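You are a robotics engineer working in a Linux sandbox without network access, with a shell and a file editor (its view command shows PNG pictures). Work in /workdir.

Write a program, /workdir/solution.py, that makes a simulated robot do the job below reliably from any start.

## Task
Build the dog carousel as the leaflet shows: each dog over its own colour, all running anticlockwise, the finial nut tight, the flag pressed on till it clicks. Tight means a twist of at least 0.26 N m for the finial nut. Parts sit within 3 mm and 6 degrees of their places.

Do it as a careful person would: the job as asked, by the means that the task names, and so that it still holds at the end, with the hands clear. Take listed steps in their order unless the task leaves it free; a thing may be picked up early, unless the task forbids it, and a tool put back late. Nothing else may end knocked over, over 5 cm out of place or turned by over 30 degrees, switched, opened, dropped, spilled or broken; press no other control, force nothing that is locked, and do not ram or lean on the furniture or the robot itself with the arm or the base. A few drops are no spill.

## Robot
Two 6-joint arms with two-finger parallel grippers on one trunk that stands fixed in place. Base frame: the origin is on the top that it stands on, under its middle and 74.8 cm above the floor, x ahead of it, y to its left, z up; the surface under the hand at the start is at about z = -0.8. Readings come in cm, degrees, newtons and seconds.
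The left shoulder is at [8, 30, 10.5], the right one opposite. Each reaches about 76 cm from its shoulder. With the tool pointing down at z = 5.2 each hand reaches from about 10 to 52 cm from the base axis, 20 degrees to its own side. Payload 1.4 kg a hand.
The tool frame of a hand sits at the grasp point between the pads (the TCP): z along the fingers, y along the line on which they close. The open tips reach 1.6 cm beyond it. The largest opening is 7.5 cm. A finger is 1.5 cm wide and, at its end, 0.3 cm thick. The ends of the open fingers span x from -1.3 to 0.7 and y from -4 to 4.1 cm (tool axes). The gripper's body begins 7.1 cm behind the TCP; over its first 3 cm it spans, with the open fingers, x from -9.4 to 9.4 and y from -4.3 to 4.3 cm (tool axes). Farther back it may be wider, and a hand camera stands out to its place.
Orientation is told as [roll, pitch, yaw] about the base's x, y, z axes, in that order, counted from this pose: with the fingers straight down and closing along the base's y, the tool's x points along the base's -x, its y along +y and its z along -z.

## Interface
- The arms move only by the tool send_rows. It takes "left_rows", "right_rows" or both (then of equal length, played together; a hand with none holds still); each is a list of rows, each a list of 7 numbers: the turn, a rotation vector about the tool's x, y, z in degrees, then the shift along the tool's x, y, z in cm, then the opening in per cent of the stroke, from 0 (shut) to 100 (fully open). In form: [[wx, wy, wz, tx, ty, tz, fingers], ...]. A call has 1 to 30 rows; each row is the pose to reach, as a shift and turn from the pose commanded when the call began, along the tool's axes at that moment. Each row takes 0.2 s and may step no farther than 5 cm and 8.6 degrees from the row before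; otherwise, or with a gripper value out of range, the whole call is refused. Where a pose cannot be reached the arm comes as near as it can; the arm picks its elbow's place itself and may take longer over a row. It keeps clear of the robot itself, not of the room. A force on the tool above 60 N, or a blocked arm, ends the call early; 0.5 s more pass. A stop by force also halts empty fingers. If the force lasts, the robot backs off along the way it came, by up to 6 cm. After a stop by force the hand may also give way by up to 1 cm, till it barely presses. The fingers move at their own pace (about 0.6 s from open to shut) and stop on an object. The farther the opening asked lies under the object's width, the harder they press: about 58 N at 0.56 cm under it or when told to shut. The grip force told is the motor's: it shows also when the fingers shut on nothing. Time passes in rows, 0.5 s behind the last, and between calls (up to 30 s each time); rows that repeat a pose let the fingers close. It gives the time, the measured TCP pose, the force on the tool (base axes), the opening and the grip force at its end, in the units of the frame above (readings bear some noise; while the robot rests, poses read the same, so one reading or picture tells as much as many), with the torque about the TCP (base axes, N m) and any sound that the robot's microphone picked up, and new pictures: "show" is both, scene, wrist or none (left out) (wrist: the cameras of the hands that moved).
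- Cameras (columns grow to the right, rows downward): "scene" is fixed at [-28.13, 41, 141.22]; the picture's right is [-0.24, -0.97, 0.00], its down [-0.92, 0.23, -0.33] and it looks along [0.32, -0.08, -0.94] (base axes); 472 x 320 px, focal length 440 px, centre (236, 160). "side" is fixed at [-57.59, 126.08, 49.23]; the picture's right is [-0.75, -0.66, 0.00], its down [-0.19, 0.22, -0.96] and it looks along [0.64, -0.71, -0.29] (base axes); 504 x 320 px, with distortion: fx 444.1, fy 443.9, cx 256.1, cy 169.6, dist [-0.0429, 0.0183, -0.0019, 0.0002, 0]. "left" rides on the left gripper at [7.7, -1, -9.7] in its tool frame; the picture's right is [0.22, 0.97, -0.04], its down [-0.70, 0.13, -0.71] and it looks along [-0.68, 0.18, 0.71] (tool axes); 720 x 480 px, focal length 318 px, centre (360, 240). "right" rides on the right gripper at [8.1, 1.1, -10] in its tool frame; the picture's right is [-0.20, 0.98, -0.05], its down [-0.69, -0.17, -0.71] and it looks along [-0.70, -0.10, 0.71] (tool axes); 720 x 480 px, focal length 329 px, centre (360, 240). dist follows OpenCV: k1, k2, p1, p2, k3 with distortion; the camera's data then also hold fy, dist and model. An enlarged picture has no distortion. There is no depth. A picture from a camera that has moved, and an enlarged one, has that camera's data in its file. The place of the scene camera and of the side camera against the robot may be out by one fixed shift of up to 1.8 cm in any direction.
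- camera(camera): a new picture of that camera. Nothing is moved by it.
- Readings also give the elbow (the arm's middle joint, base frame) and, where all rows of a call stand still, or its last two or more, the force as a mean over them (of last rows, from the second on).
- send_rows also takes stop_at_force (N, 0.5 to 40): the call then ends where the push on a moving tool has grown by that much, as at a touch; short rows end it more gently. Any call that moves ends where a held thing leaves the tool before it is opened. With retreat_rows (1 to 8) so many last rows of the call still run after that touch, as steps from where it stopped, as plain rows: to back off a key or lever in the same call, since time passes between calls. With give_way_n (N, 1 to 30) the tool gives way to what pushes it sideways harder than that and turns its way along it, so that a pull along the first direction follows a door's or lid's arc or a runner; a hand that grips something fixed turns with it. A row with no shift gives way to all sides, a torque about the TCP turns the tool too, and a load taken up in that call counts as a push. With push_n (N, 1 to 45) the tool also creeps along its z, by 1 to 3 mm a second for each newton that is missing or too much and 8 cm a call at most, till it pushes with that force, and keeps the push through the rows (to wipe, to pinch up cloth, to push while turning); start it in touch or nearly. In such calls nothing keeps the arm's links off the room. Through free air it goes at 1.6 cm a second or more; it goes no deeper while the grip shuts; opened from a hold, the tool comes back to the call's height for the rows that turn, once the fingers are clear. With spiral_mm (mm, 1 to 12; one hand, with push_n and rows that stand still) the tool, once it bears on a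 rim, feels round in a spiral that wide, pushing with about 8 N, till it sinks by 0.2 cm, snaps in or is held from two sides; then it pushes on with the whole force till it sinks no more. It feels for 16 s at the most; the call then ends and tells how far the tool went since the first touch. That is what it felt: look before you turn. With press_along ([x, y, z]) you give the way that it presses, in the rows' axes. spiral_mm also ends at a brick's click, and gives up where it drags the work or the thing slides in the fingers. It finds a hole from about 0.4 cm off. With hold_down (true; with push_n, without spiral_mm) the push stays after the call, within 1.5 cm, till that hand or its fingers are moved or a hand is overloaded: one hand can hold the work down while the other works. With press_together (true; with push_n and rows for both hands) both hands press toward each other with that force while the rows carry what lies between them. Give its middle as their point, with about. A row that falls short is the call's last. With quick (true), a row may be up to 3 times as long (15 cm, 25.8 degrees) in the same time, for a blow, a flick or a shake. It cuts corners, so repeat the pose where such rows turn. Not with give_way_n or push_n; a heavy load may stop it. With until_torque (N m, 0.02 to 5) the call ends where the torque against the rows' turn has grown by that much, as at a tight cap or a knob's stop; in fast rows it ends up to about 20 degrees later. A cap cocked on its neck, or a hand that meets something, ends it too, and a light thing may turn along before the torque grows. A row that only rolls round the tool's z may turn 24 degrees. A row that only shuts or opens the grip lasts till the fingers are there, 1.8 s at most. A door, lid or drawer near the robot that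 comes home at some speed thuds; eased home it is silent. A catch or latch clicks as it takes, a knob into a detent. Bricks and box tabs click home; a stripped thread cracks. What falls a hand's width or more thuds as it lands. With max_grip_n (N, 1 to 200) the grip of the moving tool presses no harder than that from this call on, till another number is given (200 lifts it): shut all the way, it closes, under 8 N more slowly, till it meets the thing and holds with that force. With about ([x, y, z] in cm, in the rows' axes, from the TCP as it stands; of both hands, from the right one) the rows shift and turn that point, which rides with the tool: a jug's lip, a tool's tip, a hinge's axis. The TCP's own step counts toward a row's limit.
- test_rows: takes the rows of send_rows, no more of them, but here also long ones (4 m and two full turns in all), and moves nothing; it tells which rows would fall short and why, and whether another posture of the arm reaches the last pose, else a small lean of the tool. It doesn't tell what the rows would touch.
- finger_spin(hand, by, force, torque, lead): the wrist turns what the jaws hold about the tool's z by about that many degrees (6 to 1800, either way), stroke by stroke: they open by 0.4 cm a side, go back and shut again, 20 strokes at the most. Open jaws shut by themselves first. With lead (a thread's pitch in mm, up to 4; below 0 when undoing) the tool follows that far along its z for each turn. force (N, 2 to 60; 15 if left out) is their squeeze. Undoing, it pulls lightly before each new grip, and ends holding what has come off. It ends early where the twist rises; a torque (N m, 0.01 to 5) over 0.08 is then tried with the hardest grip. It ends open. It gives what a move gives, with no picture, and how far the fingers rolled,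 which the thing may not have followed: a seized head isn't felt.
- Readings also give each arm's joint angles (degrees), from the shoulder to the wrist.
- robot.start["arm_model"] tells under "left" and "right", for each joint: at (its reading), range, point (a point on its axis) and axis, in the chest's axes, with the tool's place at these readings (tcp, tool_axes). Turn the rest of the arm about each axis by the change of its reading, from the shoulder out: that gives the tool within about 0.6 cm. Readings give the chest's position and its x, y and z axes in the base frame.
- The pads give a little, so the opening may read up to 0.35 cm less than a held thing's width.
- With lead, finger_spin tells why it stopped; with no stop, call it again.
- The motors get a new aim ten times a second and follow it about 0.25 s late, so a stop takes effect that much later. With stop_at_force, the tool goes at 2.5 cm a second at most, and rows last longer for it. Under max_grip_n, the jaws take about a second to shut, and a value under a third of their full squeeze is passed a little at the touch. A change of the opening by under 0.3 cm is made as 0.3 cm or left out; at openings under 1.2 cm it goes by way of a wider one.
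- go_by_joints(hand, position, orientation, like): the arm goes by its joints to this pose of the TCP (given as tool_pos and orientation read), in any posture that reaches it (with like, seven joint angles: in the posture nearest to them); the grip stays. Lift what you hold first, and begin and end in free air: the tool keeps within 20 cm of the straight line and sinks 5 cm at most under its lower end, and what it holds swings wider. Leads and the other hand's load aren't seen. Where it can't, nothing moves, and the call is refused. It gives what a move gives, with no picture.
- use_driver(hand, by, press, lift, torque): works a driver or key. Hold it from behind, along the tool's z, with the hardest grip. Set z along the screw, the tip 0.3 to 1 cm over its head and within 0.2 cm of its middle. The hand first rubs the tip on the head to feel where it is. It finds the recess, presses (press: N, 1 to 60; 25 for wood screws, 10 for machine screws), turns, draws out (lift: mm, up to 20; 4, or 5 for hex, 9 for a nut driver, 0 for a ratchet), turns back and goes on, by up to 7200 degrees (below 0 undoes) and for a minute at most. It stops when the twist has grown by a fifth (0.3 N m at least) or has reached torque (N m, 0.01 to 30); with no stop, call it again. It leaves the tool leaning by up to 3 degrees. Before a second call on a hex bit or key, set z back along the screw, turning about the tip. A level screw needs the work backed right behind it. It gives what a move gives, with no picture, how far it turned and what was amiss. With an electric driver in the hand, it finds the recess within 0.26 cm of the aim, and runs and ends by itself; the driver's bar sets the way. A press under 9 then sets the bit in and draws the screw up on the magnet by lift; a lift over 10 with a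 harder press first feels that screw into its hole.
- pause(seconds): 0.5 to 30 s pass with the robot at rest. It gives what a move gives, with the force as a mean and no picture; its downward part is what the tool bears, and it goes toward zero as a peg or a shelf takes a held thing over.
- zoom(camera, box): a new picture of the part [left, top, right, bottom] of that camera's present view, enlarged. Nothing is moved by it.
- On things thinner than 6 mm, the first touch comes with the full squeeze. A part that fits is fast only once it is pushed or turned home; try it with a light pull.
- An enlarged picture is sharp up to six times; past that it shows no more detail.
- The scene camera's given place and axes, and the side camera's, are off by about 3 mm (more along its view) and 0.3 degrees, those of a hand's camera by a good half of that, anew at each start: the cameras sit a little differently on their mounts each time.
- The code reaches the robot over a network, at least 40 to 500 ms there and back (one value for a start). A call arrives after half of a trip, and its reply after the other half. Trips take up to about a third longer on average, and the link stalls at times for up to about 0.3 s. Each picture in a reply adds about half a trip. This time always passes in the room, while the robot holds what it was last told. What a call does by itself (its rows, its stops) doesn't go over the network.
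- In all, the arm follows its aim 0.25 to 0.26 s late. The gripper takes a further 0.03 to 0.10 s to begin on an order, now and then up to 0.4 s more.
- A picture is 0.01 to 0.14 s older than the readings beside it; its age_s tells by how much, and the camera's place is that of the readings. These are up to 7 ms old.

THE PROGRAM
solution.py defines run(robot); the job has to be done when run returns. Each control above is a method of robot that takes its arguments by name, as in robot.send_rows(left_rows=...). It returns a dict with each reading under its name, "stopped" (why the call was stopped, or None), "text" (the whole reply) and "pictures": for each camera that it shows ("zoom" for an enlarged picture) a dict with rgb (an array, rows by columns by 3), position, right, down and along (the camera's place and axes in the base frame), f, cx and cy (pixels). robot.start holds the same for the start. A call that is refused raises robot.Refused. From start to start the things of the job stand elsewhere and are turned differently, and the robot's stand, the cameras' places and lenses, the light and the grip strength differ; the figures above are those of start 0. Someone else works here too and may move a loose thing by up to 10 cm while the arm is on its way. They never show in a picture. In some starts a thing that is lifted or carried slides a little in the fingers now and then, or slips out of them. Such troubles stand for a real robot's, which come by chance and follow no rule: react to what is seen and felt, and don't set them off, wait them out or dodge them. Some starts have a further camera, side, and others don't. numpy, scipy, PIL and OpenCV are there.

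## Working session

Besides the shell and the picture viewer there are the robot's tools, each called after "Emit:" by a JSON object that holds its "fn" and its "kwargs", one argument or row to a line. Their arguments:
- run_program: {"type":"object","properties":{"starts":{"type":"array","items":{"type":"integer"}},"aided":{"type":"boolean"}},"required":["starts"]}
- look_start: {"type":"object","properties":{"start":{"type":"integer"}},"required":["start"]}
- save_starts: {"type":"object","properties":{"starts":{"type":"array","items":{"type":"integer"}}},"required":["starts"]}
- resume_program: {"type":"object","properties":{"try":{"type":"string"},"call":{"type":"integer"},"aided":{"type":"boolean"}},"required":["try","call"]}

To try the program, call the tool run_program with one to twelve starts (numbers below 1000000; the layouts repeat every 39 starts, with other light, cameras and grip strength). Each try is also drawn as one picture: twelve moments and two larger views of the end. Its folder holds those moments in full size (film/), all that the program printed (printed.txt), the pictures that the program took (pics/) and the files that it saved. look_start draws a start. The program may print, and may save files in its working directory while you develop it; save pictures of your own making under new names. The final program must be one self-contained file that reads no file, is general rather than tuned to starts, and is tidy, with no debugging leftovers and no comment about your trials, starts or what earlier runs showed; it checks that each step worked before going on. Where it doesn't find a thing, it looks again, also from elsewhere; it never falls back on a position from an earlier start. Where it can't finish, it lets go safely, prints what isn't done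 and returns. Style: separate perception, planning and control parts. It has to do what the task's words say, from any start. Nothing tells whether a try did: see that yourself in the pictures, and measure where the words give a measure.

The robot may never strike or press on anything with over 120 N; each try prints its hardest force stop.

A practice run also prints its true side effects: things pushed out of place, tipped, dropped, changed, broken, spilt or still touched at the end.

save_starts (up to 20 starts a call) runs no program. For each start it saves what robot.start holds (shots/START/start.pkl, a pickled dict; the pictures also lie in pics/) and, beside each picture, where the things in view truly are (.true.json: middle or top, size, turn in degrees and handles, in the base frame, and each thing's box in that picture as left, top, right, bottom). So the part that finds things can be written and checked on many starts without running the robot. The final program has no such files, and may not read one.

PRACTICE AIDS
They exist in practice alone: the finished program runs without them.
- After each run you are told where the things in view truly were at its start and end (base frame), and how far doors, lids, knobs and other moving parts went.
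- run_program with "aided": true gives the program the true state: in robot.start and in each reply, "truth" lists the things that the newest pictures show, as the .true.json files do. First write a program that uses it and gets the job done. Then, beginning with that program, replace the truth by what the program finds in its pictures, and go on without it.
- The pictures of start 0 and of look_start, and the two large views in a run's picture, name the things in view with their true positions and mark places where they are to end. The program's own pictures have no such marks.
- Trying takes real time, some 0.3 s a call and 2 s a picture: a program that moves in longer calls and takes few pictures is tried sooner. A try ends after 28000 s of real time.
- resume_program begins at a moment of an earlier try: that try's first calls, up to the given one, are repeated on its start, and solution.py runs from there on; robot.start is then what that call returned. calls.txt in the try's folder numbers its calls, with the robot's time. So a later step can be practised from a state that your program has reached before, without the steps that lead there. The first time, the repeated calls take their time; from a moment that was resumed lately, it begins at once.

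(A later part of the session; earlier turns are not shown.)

```bash
cd /workdir && cat src/p_build.py
```

```text
# ======================================================================================
# Control: the job
# ======================================================================================

NOMINAL_TABLE = 0.4
PATIENCE = 12  # attempts for one part
GRIP_FORCE = {"ceiling": 40, "roof": 40, "nut": 45, "flag": 60, "column": 30}
ENTRY = {  # how deep a part creeps at first, and from what depth on its pin or hole holds it
    "foot": (1.8, 1.3), "column": (1.8, 1.3), "pole": (1.4, 0.9), "ceiling": (2.8, 2.3), "roof": (2.8, 2.3),
    "nut": (1.1, 0.35), "flag": (1.0, 0.45), **dict.fromkeys(DOGS, (1.2, 0.8)),
}
HARDEST_GRIP = 200
RUNNING_FORCE, TIGHTENING_FORCES, CLICK_FORCES = 9, (16, 22, 10), (8, 14, 20, 27, 34)  # newtons down the mast
SWAY = 0.17
SNUG_TORQUE, ENOUGH_TORQUE, TIGHT_TORQUE = 0.15, 0.3, 0.38
ASKEW = 3.5
SWINGS, NUT_TURNS = (120, 100, 80, 50), 10


class Builder:
    def __init__(self, robot):
        self.arms = [Arm(robot, name) for name in ("left", "right")]
        self.world = World(NOMINAL_TABLE)
        self.eyes = Eyes(robot, self.world, self.arms)
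        self.planner = Planner(self.world, self.arms)
        self.mover = Mover(self.world, self.planner, self.arms)
        self.scout = Scout(self.world, self.eyes, self.mover)
        self.move, self.twist = None, 0.0

    def build(self):
        self.scout.survey()
        for end in ("ceiling", None):
            self.assemble(end)
            self.trim()

    def assemble(self, end):
        """Mounts part after part. A step that does not work out is planned afresh from what is seen then."""
        attempts = collections.Counter()
        while (part := self.planner.next_part()) and part.kind != end:
            attempts[part] += 1
            if attempts[part] > PATIENCE:
                raise Trouble(f"the {part.name} could not be mounted")
            with self.trying(part):
                self.advance(part)

    def trim(self):
        """Turns those dogs straight that have gone askew on their poles."""
        dogs = [self.world.built(colour)[0] for colour in DOGS]
        for _ in range(3):
            with self.trying(self.world.deck):
                for dog in dogs:
                    dog.sure = True
                self.scout.audit(dogs)
                for dog in 3 * dogs:
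                    if self.askew(dog, ASKEW) and (move := self.planner.straightening(dog)):
                        with self.trying(dog):
                            self.straighten(dog, self.choose(dog, move))
                if all(dog.known() and dog.sure for dog in dogs):
                    return

    def askew(self, part, limit):
        return part.kind in DOGS and part.done and part.known() and abs(self.world.skew(part)) > limit

    @contextlib.contextmanager
    def trying(self, part):
        try:
            yield
        except Trouble as trouble:
            print(f"Trying again: {trouble}")
            self.recover(part)

    def advance(self, part):
        """Takes the next step with a part."""
        world = self.world
        if not self.scout.confirm() or world.unsettled or not (part.known() and world.deck.known()):
            world.unsettled = False
            self.scout.seek(part)
        elif part.parent is world.deck:
            {"nut": self.tighten, "flag": self.click}.get(part.kind, self.accept)(part)
            part.done = True
        else:
            held = [replace(self.move, hold=part.frame, cost=0.0)] if part.holder() else None
            move = self.choose(part, self.planner.move(part, held))
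            if move.push is not None:
                self.shove(part, move)
                return
            if not held:
                self.take(part, move)
            (self.seat if move.final else self.lay)(part, move)

    def choose(self, part, move):
        if move is None:
            part.sure = False
            raise Trouble(f"the hands have no way to handle the {part.name}")
        self.move = move
        return move

    def recover(self, part):
        """Frees the hands after a step has failed, and takes note of the move and of what has slipped out."""
        if self.move and not self.world.unsettled:
            tool = self.move.target @ inverse(self.move.hold) if part.holder() else self.move.tool
            part.failures.append((self.move.arm, tool))
        for arm in self.arms:
            with contextlib.suppress(Trouble):
                if part.parent is arm and not arm.holds(self.move.width):
                    self.dropped(part)
                if arm.opening == 0 and not self.world.on(arm) and self.move.push is None:
                    arm.open(self.move.width + LOOSEN_BY)
                self.mover.withdraw(arm)

    def dropped(self, part):
        """A part that slips out over its place may have fallen into it; elsewhere it has to be sought."""
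        if self.world.deck.known() and norm((part.where() - self.world.seat(part))[:2, 3]) < 1.0:
            self.world.mount(part)
            part.sure = False
        else:
            part.lose()

    def retire(self):
        """Sets down what is still in a hand, and takes both hands away."""
        for arm in self.arms:
            with contextlib.suppress(Trouble):
                for part in self.world.on(arm):
                    self.lay(part, self.choose(part, self.planner.relay(part, [replace(self.move, hold=part.frame)])))
        for arm in 2 * self.arms:
            with contextlib.suppress(Trouble):
                self.mover.park(arm)

    def undone(self):
        """What is left of the job."""
        return ([f"mounting the {part.name}" for part in self.world.parts if not part.done]
                + [f"turning the {part.name} straight" for part in self.world.parts if self.askew(part, 6.0)]
                + ["getting the finial nut tight"] * bool(self.twist < ENOUGH_TORQUE))

    def pictures(self, arm, watcher, *parts):
        return [self.eyes.hand(arm)] + ([self.eyes.hand(watcher, self.world.outline(*parts))] if watcher else [])

    def approach(self, part, move):
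        """Brings the ready hand high over a part."""
        arm = move.arm
        self.mover.make_room(arm, arm.kinematics.joints(move.tool))
        arm.open((move.width + OPEN_BY) * (move.push is None))
        tools = [shifted(backed(move.tool, APPROACH), height * UP) for height in range(5)]
        room = np.minimum.accumulate(self.mover.space(arm).tool_clearance(tools, 1.0))
        self.mover.travel(arm, arm.kinematics.joints(tools[(room > room[0] - 0.1).sum() - 1]))

    def aim(self, part, move, watcher=None):
        """Corrects the move's tool pose by a look at the part."""
        seen = self.eyes.locate(part, self.pictures(move.arm, watcher, part.parent or part, part))
        if seen is None:
            raise Trouble(f"the {part.name} is not where it was")
        if is_round(part.kind, seen):
            seen = seen @ spin(bearing((move.tool @ move.hold)[:3, 0]) - bearing(seen[:3, 0]))
        distance, angle = gap(seen, move.tool @ move.hold)
        if distance > 1.5 or angle > 15:
            raise Trouble(f"the {part.name} has moved")
        move.tool = seen @ inverse(move.hold)

    def descend(self, part, move, watcher=None):
        self.aim(part, move, watcher)
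        move.arm.settle(backed(move.tool, APPROACH), 0.5, pace=1.5, tries=2)
        move.arm.settle(backed(move.tool, 1.6), 0.15, tries=3)
        self.aim(part, move, watcher)
        move.arm.settle(backed(move.tool, 0.35), 0.1, tries=2)

    def grasp(self, part, move, force=None):
        move.arm.settle(move.tool, 0.07, tries=4)
        move.arm.shut(force or GRIP_FORCE.get(part.kind, 22))
        if not move.arm.holds(move.width):
            part.sure = False
            raise Trouble(f"the fingers missed the {part.name}")

    def take(self, part, move):
        arm = move.arm
        self.approach(part, move)
        if not self.scout.undisturbed():
            self.world.unsettled = True
            raise Trouble("something has been moved")
        self.descend(part, move)
        self.grasp(part, move)
        part.frame, part.parent, part.sure = move.hold, arm, True
        arm.settle(shifted(arm.where(), LIFT * UP), tries=1)
        self.mover.withdraw(arm)

    def shove(self, part, move):
        """Pushes a part along the table, to be sought and taken anew."""
        self.approach(part, move)
        self.descend(part, move)
        move.arm.settle(move.tool, 0.1)
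        for far in np.linspace(0, STAND_OFF + SHOVE, 5)[1:]:
            move.arm.settle(shifted(move.tool, far * unit(move.push)), pace=0.4, tries=1)
        part.put(shifted(part.where(), move.push))
        part.lose()
        move.arm.line(shifted(move.arm.where(), APPROACH * UP - STAND_OFF * unit(move.push)))

    def lay(self, part, move):
        """Sets a part down on the table, to be taken anew."""
        arm, tool = move.arm, move.target @ inverse(part.frame)
        self.mover.travel(arm, arm.kinematics.joints(shifted(tool, LIFT * UP)))
        arm.settle(shifted(tool, 0.8 * UP), 0.15)
        arm.lower(tool, 0.2)
        arm.open(move.width + LOOSEN_BY)
        frame = part.where()
        part.sure = frame[2, 2] > 0.9
        part.put(levelled(frame, self.world.table) if part.sure else move.target)
        arm.line(shifted(arm.where(), (LIFT + 1) * UP))

    def sight(self, part, move, watcher, doubt):
        """The tool pose with which the held part just meets its pin or hole, and the way up from there."""
        world, carrier = self.world, self.world.carrier(part.kind)
        pictures = self.pictures(move.arm, watcher, part, carrier)
        to_arm = self.eyes.measure(part, pictures, doubt)
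        if to_arm is None:
            self.eyes.find_in_hand(part, pictures)
            to_arm = self.eyes.measure(part, pictures, 4.0)
        if to_arm is None:
            world.unsettled, carrier.sure = not self.scout.undisturbed(), False
            raise Trouble(f"the {part.name} is not seen over its place")
        distance, angle = gap(part.frame, move.hold)
        if distance > 1.0 or angle > 7:
            raise Trouble(f"the {part.name} has shifted in the fingers")
        seat = world.seat(part)
        if part.kind not in DOGS:
            seat = pose(seat[:3, 3], levelled(inverse(to_arm) @ part.where(), 0)[:3, :3])
        if carrier is not world.deck:
            seat = carrier.where() @ spin(bearing(seat[:3, 0]) - bearing(carrier.where()[:3, 0]))
            seat = seat @ pose((LEVELS[part.kind][0] - LEVELS[carrier.kind][0]) * world.scale * UP)
        entry = to_arm @ seat @ pose(world.stroke(part.kind) * UP)
        return entry @ inverse(part.frame), entry[:3, 2]

    def seat(self, part, move):
        """Threads the held part onto its pin or into its hole, watched by both hand cameras."""
        world, arm, stroke = self.world, move.arm, self.world.stroke(part.kind)
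        tool, (creep, held_from) = move.target @ inverse(part.frame), ENTRY[part.kind]
        tools = [shifted(tool, height * UP) for height in (stroke + HOVER, move.drop)]
        tools += clockwise(tool, move.target[:3, 3], [FIRST_TURN] * (part.kind == "nut"))
        postures, mouth, eyes = arm.kinematics.solve(tools)[0], UP * DOG_BELLY * (part.kind in DOGS), []
        self.mover.travel(arm, postures[0])
        for attempt in range(6):
            if attempt % 3 == 0:
                marks = world.outline(part, world.carrier(part.kind))
                watcher = self.mover.watcher(arm, place(move.target, mouth + (stroke + 0.3) * UP), marks, postures, eyes)
                eyes += [watcher.eye()] if watcher else []
                entry, up = self.sight(part, move, watcher, 1.5)
                arm.settle(shifted(entry, 0.6 * up), 0.1, place(part.frame, mouth))
            entry, up = self.sight(part, move, watcher, 1.0)
            entry = shifted(entry, 0.1 * (attempt % 3 > 0) * heading(135 * attempt))
            arm.settle(shifted(entry, 0.35 * up), 0.08, place(part.frame, mouth))
            depth = creep - arm.lower(shifted(entry, -creep * up))
            if 0.45 < depth < held_from:
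                depth = creep - arm.lower(shifted(entry, -creep * up), give=0.8)
            if depth > held_from:
                break
            arm.settle(shifted(entry, 0.6 * up), tries=1)
        else:
            raise Trouble(f"the {part.name} does not go into its place")
        if part.kind == "nut":
            self.screw(part, arm, FIRST_TURN)
        elif part.kind != "flag":
            arm.lower(shifted(entry, (move.drop - stroke - 0.3 * (move.drop == 0)) * up), 0.5)
        arm.open(move.width + LOOSEN_BY)
        world.mount(part, max(stroke - depth, 0.25) * (part.kind in ("nut", "flag")))
        arm.line(backed(arm.where(), APPROACH) if part.kind == "flag" else shifted(entry, max(HOVER, 4.5 - stroke) * up), 1.5)
        self.verify(part, arm, watcher)
        part.done = part.kind == "flag" and arm.clicked

    def verify(self, part, arm, watcher):
        """Makes sure that a part is on its pin or in its hole."""
        if self.eyes.locate(part, self.pictures(arm, watcher, part, self.world.deck), 0.2) is None:
            raise Trouble(f"the {part.name} is not seen in its place")

    def accept(self, part):
        """A part that has stuck on its way down has to be taken off and put on anew."""
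        if self.world.height(part) > 0.27:
            part.put(part.where())
            raise Trouble(f"the {part.name} has not slid home")

    def engage(self, part, move, swing=0.0):
        """Brings the fingers to a mounted part. Gives the arm that watches."""
        middle = place(part.where(), middle_of(part.kind))
        postures = move.arm.kinematics.solve(clockwise(move.tool, middle, [0, swing / 2, swing]))[0]
        marks = self.world.outline(part, *([self.world.deck] if part.kind in DOGS else self.world.built("roof")))
        self.approach(part, move)
        watcher = self.mover.watcher(move.arm, middle, marks, [move.arm.joints, *postures])
        if watcher is None:
            self.mover.make_room(move.arm, postures)
        self.descend(part, move, watcher)
        return watcher

    def straighten(self, dog, move):
        """Turns a dog on its pole with the fingertips, by small steps and a look after each."""
        arm, sense, reach = move.arm, np.sign(self.world.skew(dog)), STAND_OFF - 0.2
        watcher = self.engage(dog, move)
        arm.settle(move.tool, 0.1)
        while (left := sense * self.world.skew(dog)) > 1.3 and reach < STAND_OFF + norm(move.push) + 0.5:
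            reach += np.clip(0.015 * left, 0.07, 0.25)
            arm.settle(shifted(move.tool, reach * unit(move.push)), 0.08, tries=2)
            self.verify(dog, arm, watcher)
        arm.line(move.tool)
        arm.line(backed(move.tool, APPROACH))

    def screw(self, nut, arm, swing):
        """Runs the held nut down, pressing so that the deck stays put. Tells whether it has met resistance."""
        angles = [0, 1, 2.5, 6, *np.linspace(12, swing - 7, int(swing / 8) - 1), swing - 2, swing]
        tools = clockwise(arm.where(), nut.where()[:3, 3], angles)
        arm.press(tools[:3], RUNNING_FORCE * np.array([0.5, 1, 1]))
        if arm.twist() < SNUG_TORQUE and arm.press(tools[3:], RUNNING_FORCE, until_torque=SNUG_TORQUE):
            return True
        snug = arm.twist() > SNUG_TORQUE
        arm.ease(RUNNING_FORCE)
        return snug

    def wrench(self, nut, arm, swing, force):
        """Turns the held nut on by small steps until it is tight or something slips. Gives the twist that it bore."""
        start, axis, angle, twists = arm.where(), nut.where()[:3, 3], 0.0, [0.0] * 3
        arm.press([start] * 4, np.linspace(0, force, 5)[1:])
        while angle < swing and np.mean(twists[-3:]) < TIGHT_TORQUE and min(twists[-12:]) < SNUG_TORQUE:
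            angle += np.clip(7 * (TIGHT_TORQUE - twists[-1]), 0.5, 2.5)
            if arm.press(clockwise(start, axis, [angle]), force):
                raise Trouble(f"the {arm.name} arm was stopped")
            twists.append(arm.twist())
        arm.ease(force)
        return max(np.mean(twists[-count:]) - 0.04 / count for count in (3, 6, 10))

    def tighten(self, nut):
        """Runs the nut down stroke by stroke, then tightens it."""
        move, swing = self.planner.turning(nut, SWINGS, TIGHTENING_FORCES[0])
        watcher = self.engage(nut, self.choose(nut, move), swing)
        arm, forces, snug = move.arm, list(2 * TIGHTENING_FORCES), False
        for _ in range(int(NUT_TURNS * 360 / swing) + len(forces)):
            self.grasp(nut, move, snug and HARDEST_GRIP)
            if snug:
                self.twist = self.wrench(nut, arm, swing, forces[0])
                snug = self.twist > SNUG_TORQUE
                del forces[:int(snug)]
            else:
                snug = self.screw(nut, arm, swing)
            arm.open(move.width + OPEN_BY)
            if self.twist > ENOUGH_TORQUE or not forces:
                break
            turned = -twist(arm.where(), move.tool)[2]
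            self.mover.go(arm, arm.kinematics.solve(clockwise(move.tool, nut.where()[:3, 3], np.linspace(turned, 0, 15)))[0])
            self.aim(nut, move, watcher)
        else:
            raise Trouble("the finial nut does not get tight")
        arm.line(backed(arm.where(), 3.0))
        self.verify(nut, arm, watcher)
        if self.world.height(nut) > 0.35:
            self.twist = 0.0
            raise Trouble("the finial nut is stiff before it is down")

    def push(self, arm):
        """Presses down ever harder till something clicks, swaying the force so that a cocked cap rights itself."""
        start, arm.clicked = arm.where(), False
        ways = np.array([min(k, 20 - k, 3) / 3 * SWAY * heading(30 * k) - UP for k in range(1, 21)])
        for before, force in zip((0, *CLICK_FORCES), CLICK_FORCES):
            stopped = arm.press([start] * 4, np.linspace(before, force, 5)[1:])
            slipped = start[2, 3] - arm.where()[2, 3] > 1.1 + 0.03 * force
            if stopped or not (arm.clicked or slipped) and arm.press([start] * len(ways), force, ways):
                return
            if arm.clicked or slipped:
                break
        arm.ease(force)

    def click(self, flag):
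        """Sets the fingertips on the cap of the flag that sits loose on its peg, and presses it home."""
        moves = (self.planner.turning(flag, [0], force)[0] for force in CLICK_FORCES[:0:-1])
        move = self.choose(flag, next(filter(None, moves), None))
        arm = move.arm
        watcher = self.engage(flag, move)
        tips, cap = place(move.tool, FINGER_TIPS), place(move.tool @ move.hold, CAP_HEIGHT * self.world.scale * UP)
        tool = shifted(move.tool, cap - np.average(tips, 0, np.exp(5 * (cap[2] - tips[:, 2]))))
        arm.settle(shifted(tool, 0.45 * UP), 0.07)
        arm.open(move.width)
        arm.lower(tool)
        self.push(arm)
        arm.open(move.width + OPEN_BY)
        arm.line(shifted(arm.where(), APPROACH * UP))
        if not arm.clicked:
            self.verify(flag, arm, watcher)
            raise Trouble("the flag has not clicked")


def run(robot):
    builder = Builder(robot)
    try:
        builder.build()
    except (Trouble, robot.Refused) as trouble:
        print(f"Giving up: {trouble}")
    builder.retire()
    undone = builder.undone()
    print("Not done: " + ", ".join(undone) if undone else "The carousel is built.")
```

```bash
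cd /workdir && cat src/o_scout.py src/n_mover.py src/e_world.py
```

```text
# ======================================================================================
# Control: looking round
# ======================================================================================

class Scout:
    """Moves the cameras so as to learn, and to keep track of, where everything is."""

    def __init__(self, world, eyes, mover):
        self.world, self.eyes, self.mover, self.arms = world, eyes, mover, mover.arms
        self.eyes_on = collections.defaultdict(list)  # for each part, the places from which it has been looked at
        self.random = np.random.default_rng(0)

    def survey(self):
        """Finds the kit, and calibrates both arms against it."""
        for arm in self.arms:
            self.mover.rise(arm)
            arm.open(SLIM)
        if not any(self.eyes.lay_out(*list(self.overviews())[-1]) for _ in range(2)):
            raise Trouble("the deck is not in sight")
        for arm, scale_spread in zip(self.mover.planner.nearest(self.world.deck.where()), (0.007, 0)):
            self.calibrate(arm, scale_spread)
        self.eyes.review()

    def overviews(self):
        """Ever fuller pictures from the scene camera: each time the arms move off what they have hidden so far."""
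        eye, view = self.eyes.overhead[:3, 3], None
        spots = np.insert(np.mgrid[9:56:2.0, -38:76:2.0].reshape(2, -1).T, 2, self.world.table, axis=1)
        for _ in range(3):
            for arm in self.arms:
                self.mover.park(arm, lambda joints: screened(eye, spots, arm.body.balls(joints, arm.width, ARM_BLUR)).sum())
            view = self.eyes.scene(view)
            yield view
            spots = spots[screened(eye, spots, np.vstack([arm.spheres(ARM_BLUR) for arm in self.arms]))]
            if len(spots) < 3:
                break

    def calibrate(self, arm, scale_spread):
        """Looks at the kit from those postures that tell the most about the arm."""
        calibration = Calibration(arm, self.world.deck.where()[:3, 3], scale_spread)
        options = list(tour_postures(arm, self.mover.space(arm), self.world))
        slopes, looks = [calibration.expected(joints)[1] for joints in options], 0
        for _ in range(min(20, len(options))):
            gains = [np.linalg.slogdet(calibration.doubt(slope))[1] - np.abs(joints - arm.joints).max() / 400
                     for joints, slope in zip(options, slopes)]
            best = int(np.argmax(gains)) if looks else 0
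            del slopes[best]
            with contextlib.suppress(Trouble):
                self.mover.travel(arm, options.pop(best), wanted=5.0)
                looks += self.eyes.calibrate(calibration)
            if looks >= 11:
                break
        if looks < 3:
            raise Trouble(f"the {arm.name} hand's camera does not make out the kit")
        self.eyes.adopt(calibration)
        self.mover.park(arm)

    def views(self, part, count):
        """Near pictures of a part, and of what it sits on, from new sides."""
        eyes, marks = self.eyes_on[part.parent or part], self.world.outline(part)
        for _ in range(count):
            arm = self.mover.look(marks, eyes[-2:])
            if arm:
                eyes.append(arm.eye())
                around = self.world.outline(part, part.parent or part)
                yield self.eyes.hand(arm, np.vstack([around + 2 * heading(a) for a in range(0, 360, 90)]))

    def undisturbed(self):
        """Whether the big things on the table still stand where they stood."""
        big = [part for part in self.world.all("deck", "rack", "column", "ceiling", "roof")
               if part.parent is None and part.known()]
        return self.eyes.check(self.eyes.glance(big), big)

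    def confirm(self):
        """Looks closely at all that is in doubt. Tells whether it was what it seemed."""
        doubtful = [part for part in self.world.things() if not part.sure]
        for part in filter(Part.known, doubtful):
            if part.parent:
                part.sure = self.seated(part)
            elif pictures := list(self.views(part, 2)):
                self.eyes.identify(part, pictures)
            if part.known() and not part.sure:
                part.lose()
        return all(part.sure for part in doubtful)

    def seated(self, part):
        """Whether a part is seen from any side on its pin or in its hole, at any height."""
        seat, stroke = part.where(), self.world.stroke(part.kind)
        others = [shifted(seat, height * UP) for height in np.arange(0.8, stroke + 0.4, 0.8)]
        others += [seat @ spin(angle) for angle in range(20, 360, 20) if part.kind in DOGS + ("flag",)]
        for picture in self.views(part, 3):
            if self.eyes.locate(part, [picture]) is not None:
                return True
            if not part.known() or self.eyes.inspect(part, [picture], others):
                return part.known()
        return False

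    def audit(self, dogs):
        """Measures from all sides how the mounted dogs are turned."""
        if not self.world.deck.known():
            self.seek(self.world.deck)
        pictures = []
        for picture in (picture for dog in dogs for picture in self.views(dog, 1)):
            if self.eyes.locate(self.world.deck, [picture]) is None:
                raise Trouble("the carousel is not where it was")
            picture.rest([Link(self.world.deck.where()[:3, 3], ARM_ERROR / 3)])
            pictures.append(picture)
        for dog in dogs:
            near = sorted(pictures, key=lambda picture: unit(picture.frame[:3, 3] - dog.where()[:3, 3]) @ dog.where()[:3, 1])
            if near and not self.eyes.inspect(dog, near[:3], [dog.where() @ spin(angle) for angle in (-14, 14)]):
                self.eyes.inspect(dog, near[:3], [dog.where() @ spin(angle) for angle in range(30, 340, 20)])

    def seek(self, part):
        """Looks for whatever is missing, in ever new pictures until this part and the deck are found."""
        world = self.world
        for search in self._searches(part):
            for _ in range(3):
                self.eyes.find(search)
                if self.confirm():
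                    break
            if part.known() and world.deck.known():
                return
        missing = world.deck if not world.deck.known() else part.parent or part
        missing.mistaken = []
        raise Trouble(f"the {missing.name} is not to be found")

    def _searches(self, part):
        world, eyes = self.world, self.eyes
        for picture, hidden in self.overviews():
            things = [(thing, picture.project(thing.where()[:3, 3])[0]) for thing in world.on(None) if thing.known()]
            eyes.check(picture, [thing for thing, (x, y) in things
                                 if picture.shows(np.array([x, y])) and not hidden[int(y), int(x)]])
            yield eyes.search(picture, hidden)
        low, high = world.area.min(0) - self.random.uniform(0, 14, 2), world.area.max(0) + 15
        spots = list(np.mgrid[low[0]:high[0]:20, low[1]:high[1]:20].reshape(2, -1).T)
        first = world.area.mean(0) if part.last is None else part.last[:2, 3]
        for spot in sorted([first] + spots, key=lambda spot: norm(spot - first)):
            marks = np.append(spot, world.table + 1) + [12 * heading(a) for a in range(0, 360, 30)]
            arm = self.mover.look(marks, self.eyes_on[part][-1:])
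            if arm:
                self.eyes_on[part].append(arm.eye())
                picture = eyes.hand(arm, marks)
                picture.rest([])
                yield eyes.search(picture)


# ======================================================================================
# Control: both arms on their ways
# ======================================================================================

SLIM = 1.5  # opening of an idle hand


class Mover:
    """Brings the arms from place to place, clear of the work and of each other."""

    def __init__(self, world, planner, arms):
        self.world, self.planner, self.arms = world, planner, arms

    def other(self, arm):
        return self.arms[arm is self.arms[0]]

    def space(self, arm, beside=None):
        """The arm's free space, with the other arm as it stands or in the given postures."""
        other, held = self.other(arm), self.world.on(arm)
        load = spheres_of(held[0].kind, held[0].frame, self.world.scale) if held else None
        more = [block for joints in ([other.joints] if beside is None else beside)
                for block in other.body.blocks(joints)]
        return self.planner.space(arm, arm.width, load=load, more=more + self.world.clutter)

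    def rise(self, arm):
        """Takes a hand straight up and folds the arm."""
        tool, route = arm.where(), []
        across = unit(np.cross(tool[:3, 3] - arm.kinematics.base, UP))
        for height in np.arange(2.0, 31.0 - tool[2, 3], 2.0):
            joints, margin = arm.kinematics.solve([shifted(turned_about(tool, tool[:3, 3], lean * across), height * UP)
                                                   for lean in range(0, 80, 2)])
            route.append(joints[(margin > 2).argmax()])
        self.go(arm, route + [np.append(arm.joints[0], FOLDED)])

    def go(self, arm, route):
        stopped = arm.follow(route)
        if stopped:
            raise Trouble(f"the {arm.name} arm was stopped: {stopped}")

    def park(self, arm, drawback=lambda joints: 0):
        """Takes an arm to that free parking posture which has the least drawback."""
        space = self.space(arm)
        self.travel(arm, min(parkings(arm), key=lambda joints: (-space.clearance(joints, 1.0)[0], drawback(joints))), False)

    def make_room(self, arm, postures, anyway=False):
        """Parks the other arm if it is in the way of these postures."""
        other = self.other(arm)

        def hindrance(joints):
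            return 2 - Space(arm.body, other.body.blocks(joints), -np.inf, arm.width).gaps(postures, 2.0)[:, 2:].min()

        if anyway or hindrance(other.joints):
            self.park(other, hindrance)

    def travel(self, arm, joints, may_park=True, wanted=2.0):
        if np.abs(joints - arm.joints).max() < 0.05:
            return
        direct = np.linspace(arm.joints, joints, 12)[2:]
        if may_park:
            self.make_room(arm, direct)
        if arm.kinematics.margin(joints) < 0 or self.space(arm).clearance(joints)[0] < -ARM_GAP / 2:
            raise Trouble(f"the {arm.name} arm cannot go there")
        route = self.space(arm).path(arm.joints, joints, wanted, 150)
        if route is None and may_park:
            self.make_room(arm, direct, True)
        route = route or self.space(arm).path(arm.joints, joints, 1.0)
        if route is None:
            raise Trouble(f"the {arm.name} arm has no free way")
        self.go(arm, route[1:])

    def withdraw(self, arm):
        """Takes a hand straight up, or an empty one back from under something, until it is clear of the work."""
        space, ways = self.space(arm, []), []
        for way in [UP] if self.world.on(arm) else [UP, -arm.where()[:3, 2]]:
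            tools = [shifted(arm.where(), far * way) for far in np.arange(0, 22, 0.5)]
            room = space.tool_clearance(tools, 1.5)
            ways.append((room[:room.argmax() + 1].min() + 0.1 * room.max(), tools[room.argmax()]))
        arm.line(max(ways, key=lambda way: way[0])[1])

    def viewpoint(self, arm, point, marks, shunned, beside=None):
        if not self.world.on(arm):
            arm.open(SLIM)
        blocks = self.planner.stands() + self.world.blocks()
        return watch_posture(arm, self.space(arm, beside), blocks, self.other(arm).screen(), point, marks, shunned)

    def take_up(self, arm, joints):
        """Brings an arm into a posture from which to look. Gives the arm, or None if it cannot get there."""
        try:
            if joints is not None:
                self.travel(arm, joints, False)
                return arm
        except Trouble:
            pass
        return None

    def watcher(self, arm, point, marks, postures, shunned=()):
        """Brings the other arm's camera to bear on a point at which this arm works. Gives that arm, or None."""
        other = self.other(arm)
        return self.take_up(other, self.viewpoint(other, point, marks, [arm.eye(), *shunned], postures)[0])

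    def look(self, marks, shunned=()):
        """Brings a hand camera to bear on some points, not from where it has been. Gives that arm, or None."""
        point = np.append(marks[:, :2].mean(0), marks[:, 2].max())
        arm, idle = self.planner.nearest(pose(point))
        self.park(idle)
        joints, cost = self.viewpoint(arm, point, marks, shunned)
        if cost > 3 + len(shunned):
            self.park(arm)
            other_joints, other_cost = self.viewpoint(idle, point, marks, shunned)
            if other_cost < cost:
                arm, joints = idle, other_joints
        return self.take_up(arm, joints)


# ======================================================================================
# Planning: what is known about the work
# ======================================================================================

POLE_FOOT = DECK_TOP - 1.5
CEILING_LEVEL = DECK_TOP + FOOT_HEIGHT + COLUMN_HEIGHT - CEILING_SEAT
NUT_LEVEL = CEILING_LEVEL + CEILING_TOP + HUB_TOP
LEVELS = {  # height over the deck's underside when seated, and when just meeting its pin or hole
    "foot": (DECK_TOP, MAST_TOP), "column": (DECK_TOP + FOOT_HEIGHT, MAST_TOP), "pole": (POLE_FOOT, DECK_TOP),
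    "ceiling": (CEILING_LEVEL, MAST_TOP), "roof": (CEILING_LEVEL + CEILING_TOP, MAST_TOP),
    "nut": (NUT_LEVEL, MAST_TOP), "flag": (NUT_LEVEL + NUT_SHOULDER, NUT_LEVEL + NUT_TOP),
    **dict.fromkeys(DOGS, (POLE_FOOT + BEAD_TOP - DOG_BELLY, POLE_FOOT + POLE_LENGTH - DOG_BELLY)),
}
ORDER = ("foot", "column", *["pole"] * 6, "blue", "green", "yellow", "orange", "red", "purple",
         "ceiling", "roof", "nut", "flag")


@dataclass(eq=False)
class Part:
    """A thing of the kit. frame is relative to parent (deck, rack, arm or nothing), and None while unknown."""
    kind: str
    frame: np.ndarray = None
    parent: object = None
    socket: int = None  # of a pole: where on the deck it goes
    sure: bool = False  # a hand camera has seen it where it is
    done: bool = False
    last: np.ndarray = None  # where it was before it went missing
    mistaken: list = field(default_factory=list)  # places of things that were wrongly taken for it
    failures: list = field(default_factory=list)  # arms and tool poses with which it did not work out

    @property
    def name(self):
        return self.kind + " dog" * (self.kind in DOGS)

    def known(self):
        return self.frame is not None and (not isinstance(self.parent, Part) or self.parent.known())

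    def holder(self):
        return self.parent.holder() if isinstance(self.parent, Part) else self.parent

    def where(self):
        return self.frame if self.parent is None else self.parent.where() @ self.frame

    def put(self, frame, parent=None):
        self.frame, self.parent = frame if parent is None else inverse(parent.where()) @ frame, parent

    def lose(self):
        if self.sure or self.parent:
            self.last = self.where()
        else:
            self.mistaken.append(self.where())
        self.frame, self.parent, self.sure, self.done = None, None, False, False


class World:
    def __init__(self, table):
        self.table, self.scale = table, 0.97
        self.deck, self.rack = Part("deck"), Part("rack")
        self.parts = [Part(kind) for kind in ORDER]
        for hole, pole in zip(RACK_HOLES, self.all("pole")):
            pole.frame, pole.parent, pole.sure = pose(hole * self.scale), self.rack, True
        self.fixtures, self.clutter, self.area = [], [], None
        self.unsettled = False  # something has been moved since the last survey

    def all(self, *kinds):
        return [part for part in [self.deck, self.rack] + self.parts if part.kind in kinds or not kinds]

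    def on(self, parent):
        return [part for part in self.all() if part.parent is parent]

    def things(self, without=None):
        """Everything with a known place that no hand holds."""
        return [part for part in self.all() if part.known() and part.holder() is None
                and (without is None or without not in (part, part.parent))]

    def resize(self, scale):
        for pole in self.on(self.rack):
            pole.frame = scaled(pole.frame, scale / self.scale)
        self.scale = scale

    def built(self, kind=None):
        return [part for part in self.on(self.deck) if kind in (None, part.kind)]

    def blocks(self, without=None):
        return self.fixtures + [block for part in self.things(without)
                                for block in blocks_of(part.kind, part.where(), self.scale)]

    def outline(self, *parts):
        """Some 25 points along the edges of each part."""
        return np.vstack([place(part.where(), points[::len(points) // 25 + 1] * self.scale)
                          for part, points in ((part, outline_points(part.kind)) for part in parts)])

    def carrier(self, kind):
        """What a part goes onto: a dog's pole, the flag's nut, or else the deck."""
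        pins = self.built("nut") if kind == "flag" else [pole for pole in self.built("pole") if DOGS[pole.socket] == kind]
        return pins[0] if pins else self.deck

    def seat(self, part):
        """Where a part belongs; dogs look anticlockwise."""
        raised = sum(self.height(nut) for nut in self.built("nut")) if part.kind == "flag" else 0.0
        frame = pose(UP * (LEVELS[part.kind][0] * self.scale + raised))
        socket = DOGS.index(part.kind) if part.kind in DOGS else part.socket
        if socket is not None:
            frame = spin(60 * socket) @ pose([RING * self.scale, 0, 0]) @ spin(90) @ frame
        return self.deck.where() @ frame

    def height(self, part):
        """How far a part is above its seat."""
        return part.where()[2, 3] - self.seat(part)[2, 3]

    def skew(self, part):
        """By how much a part is turned from its seat, anticlockwise."""
        return wrap(bearing(part.where()[:3, 0]) - bearing(self.seat(part)[:3, 0]))

    def mount(self, part, height=0.0):
        """Takes a part to be on its pin or in its hole, turned as it is now."""
        part.put(shifted(self.seat(part), height * UP) @ spin(self.skew(part)), self.deck)

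    def stroke(self, kind):
        """How far a part goes down from meeting its pin or hole to its seat."""
        return (LEVELS[kind][1] - LEVELS[kind][0]) * self.scale
```

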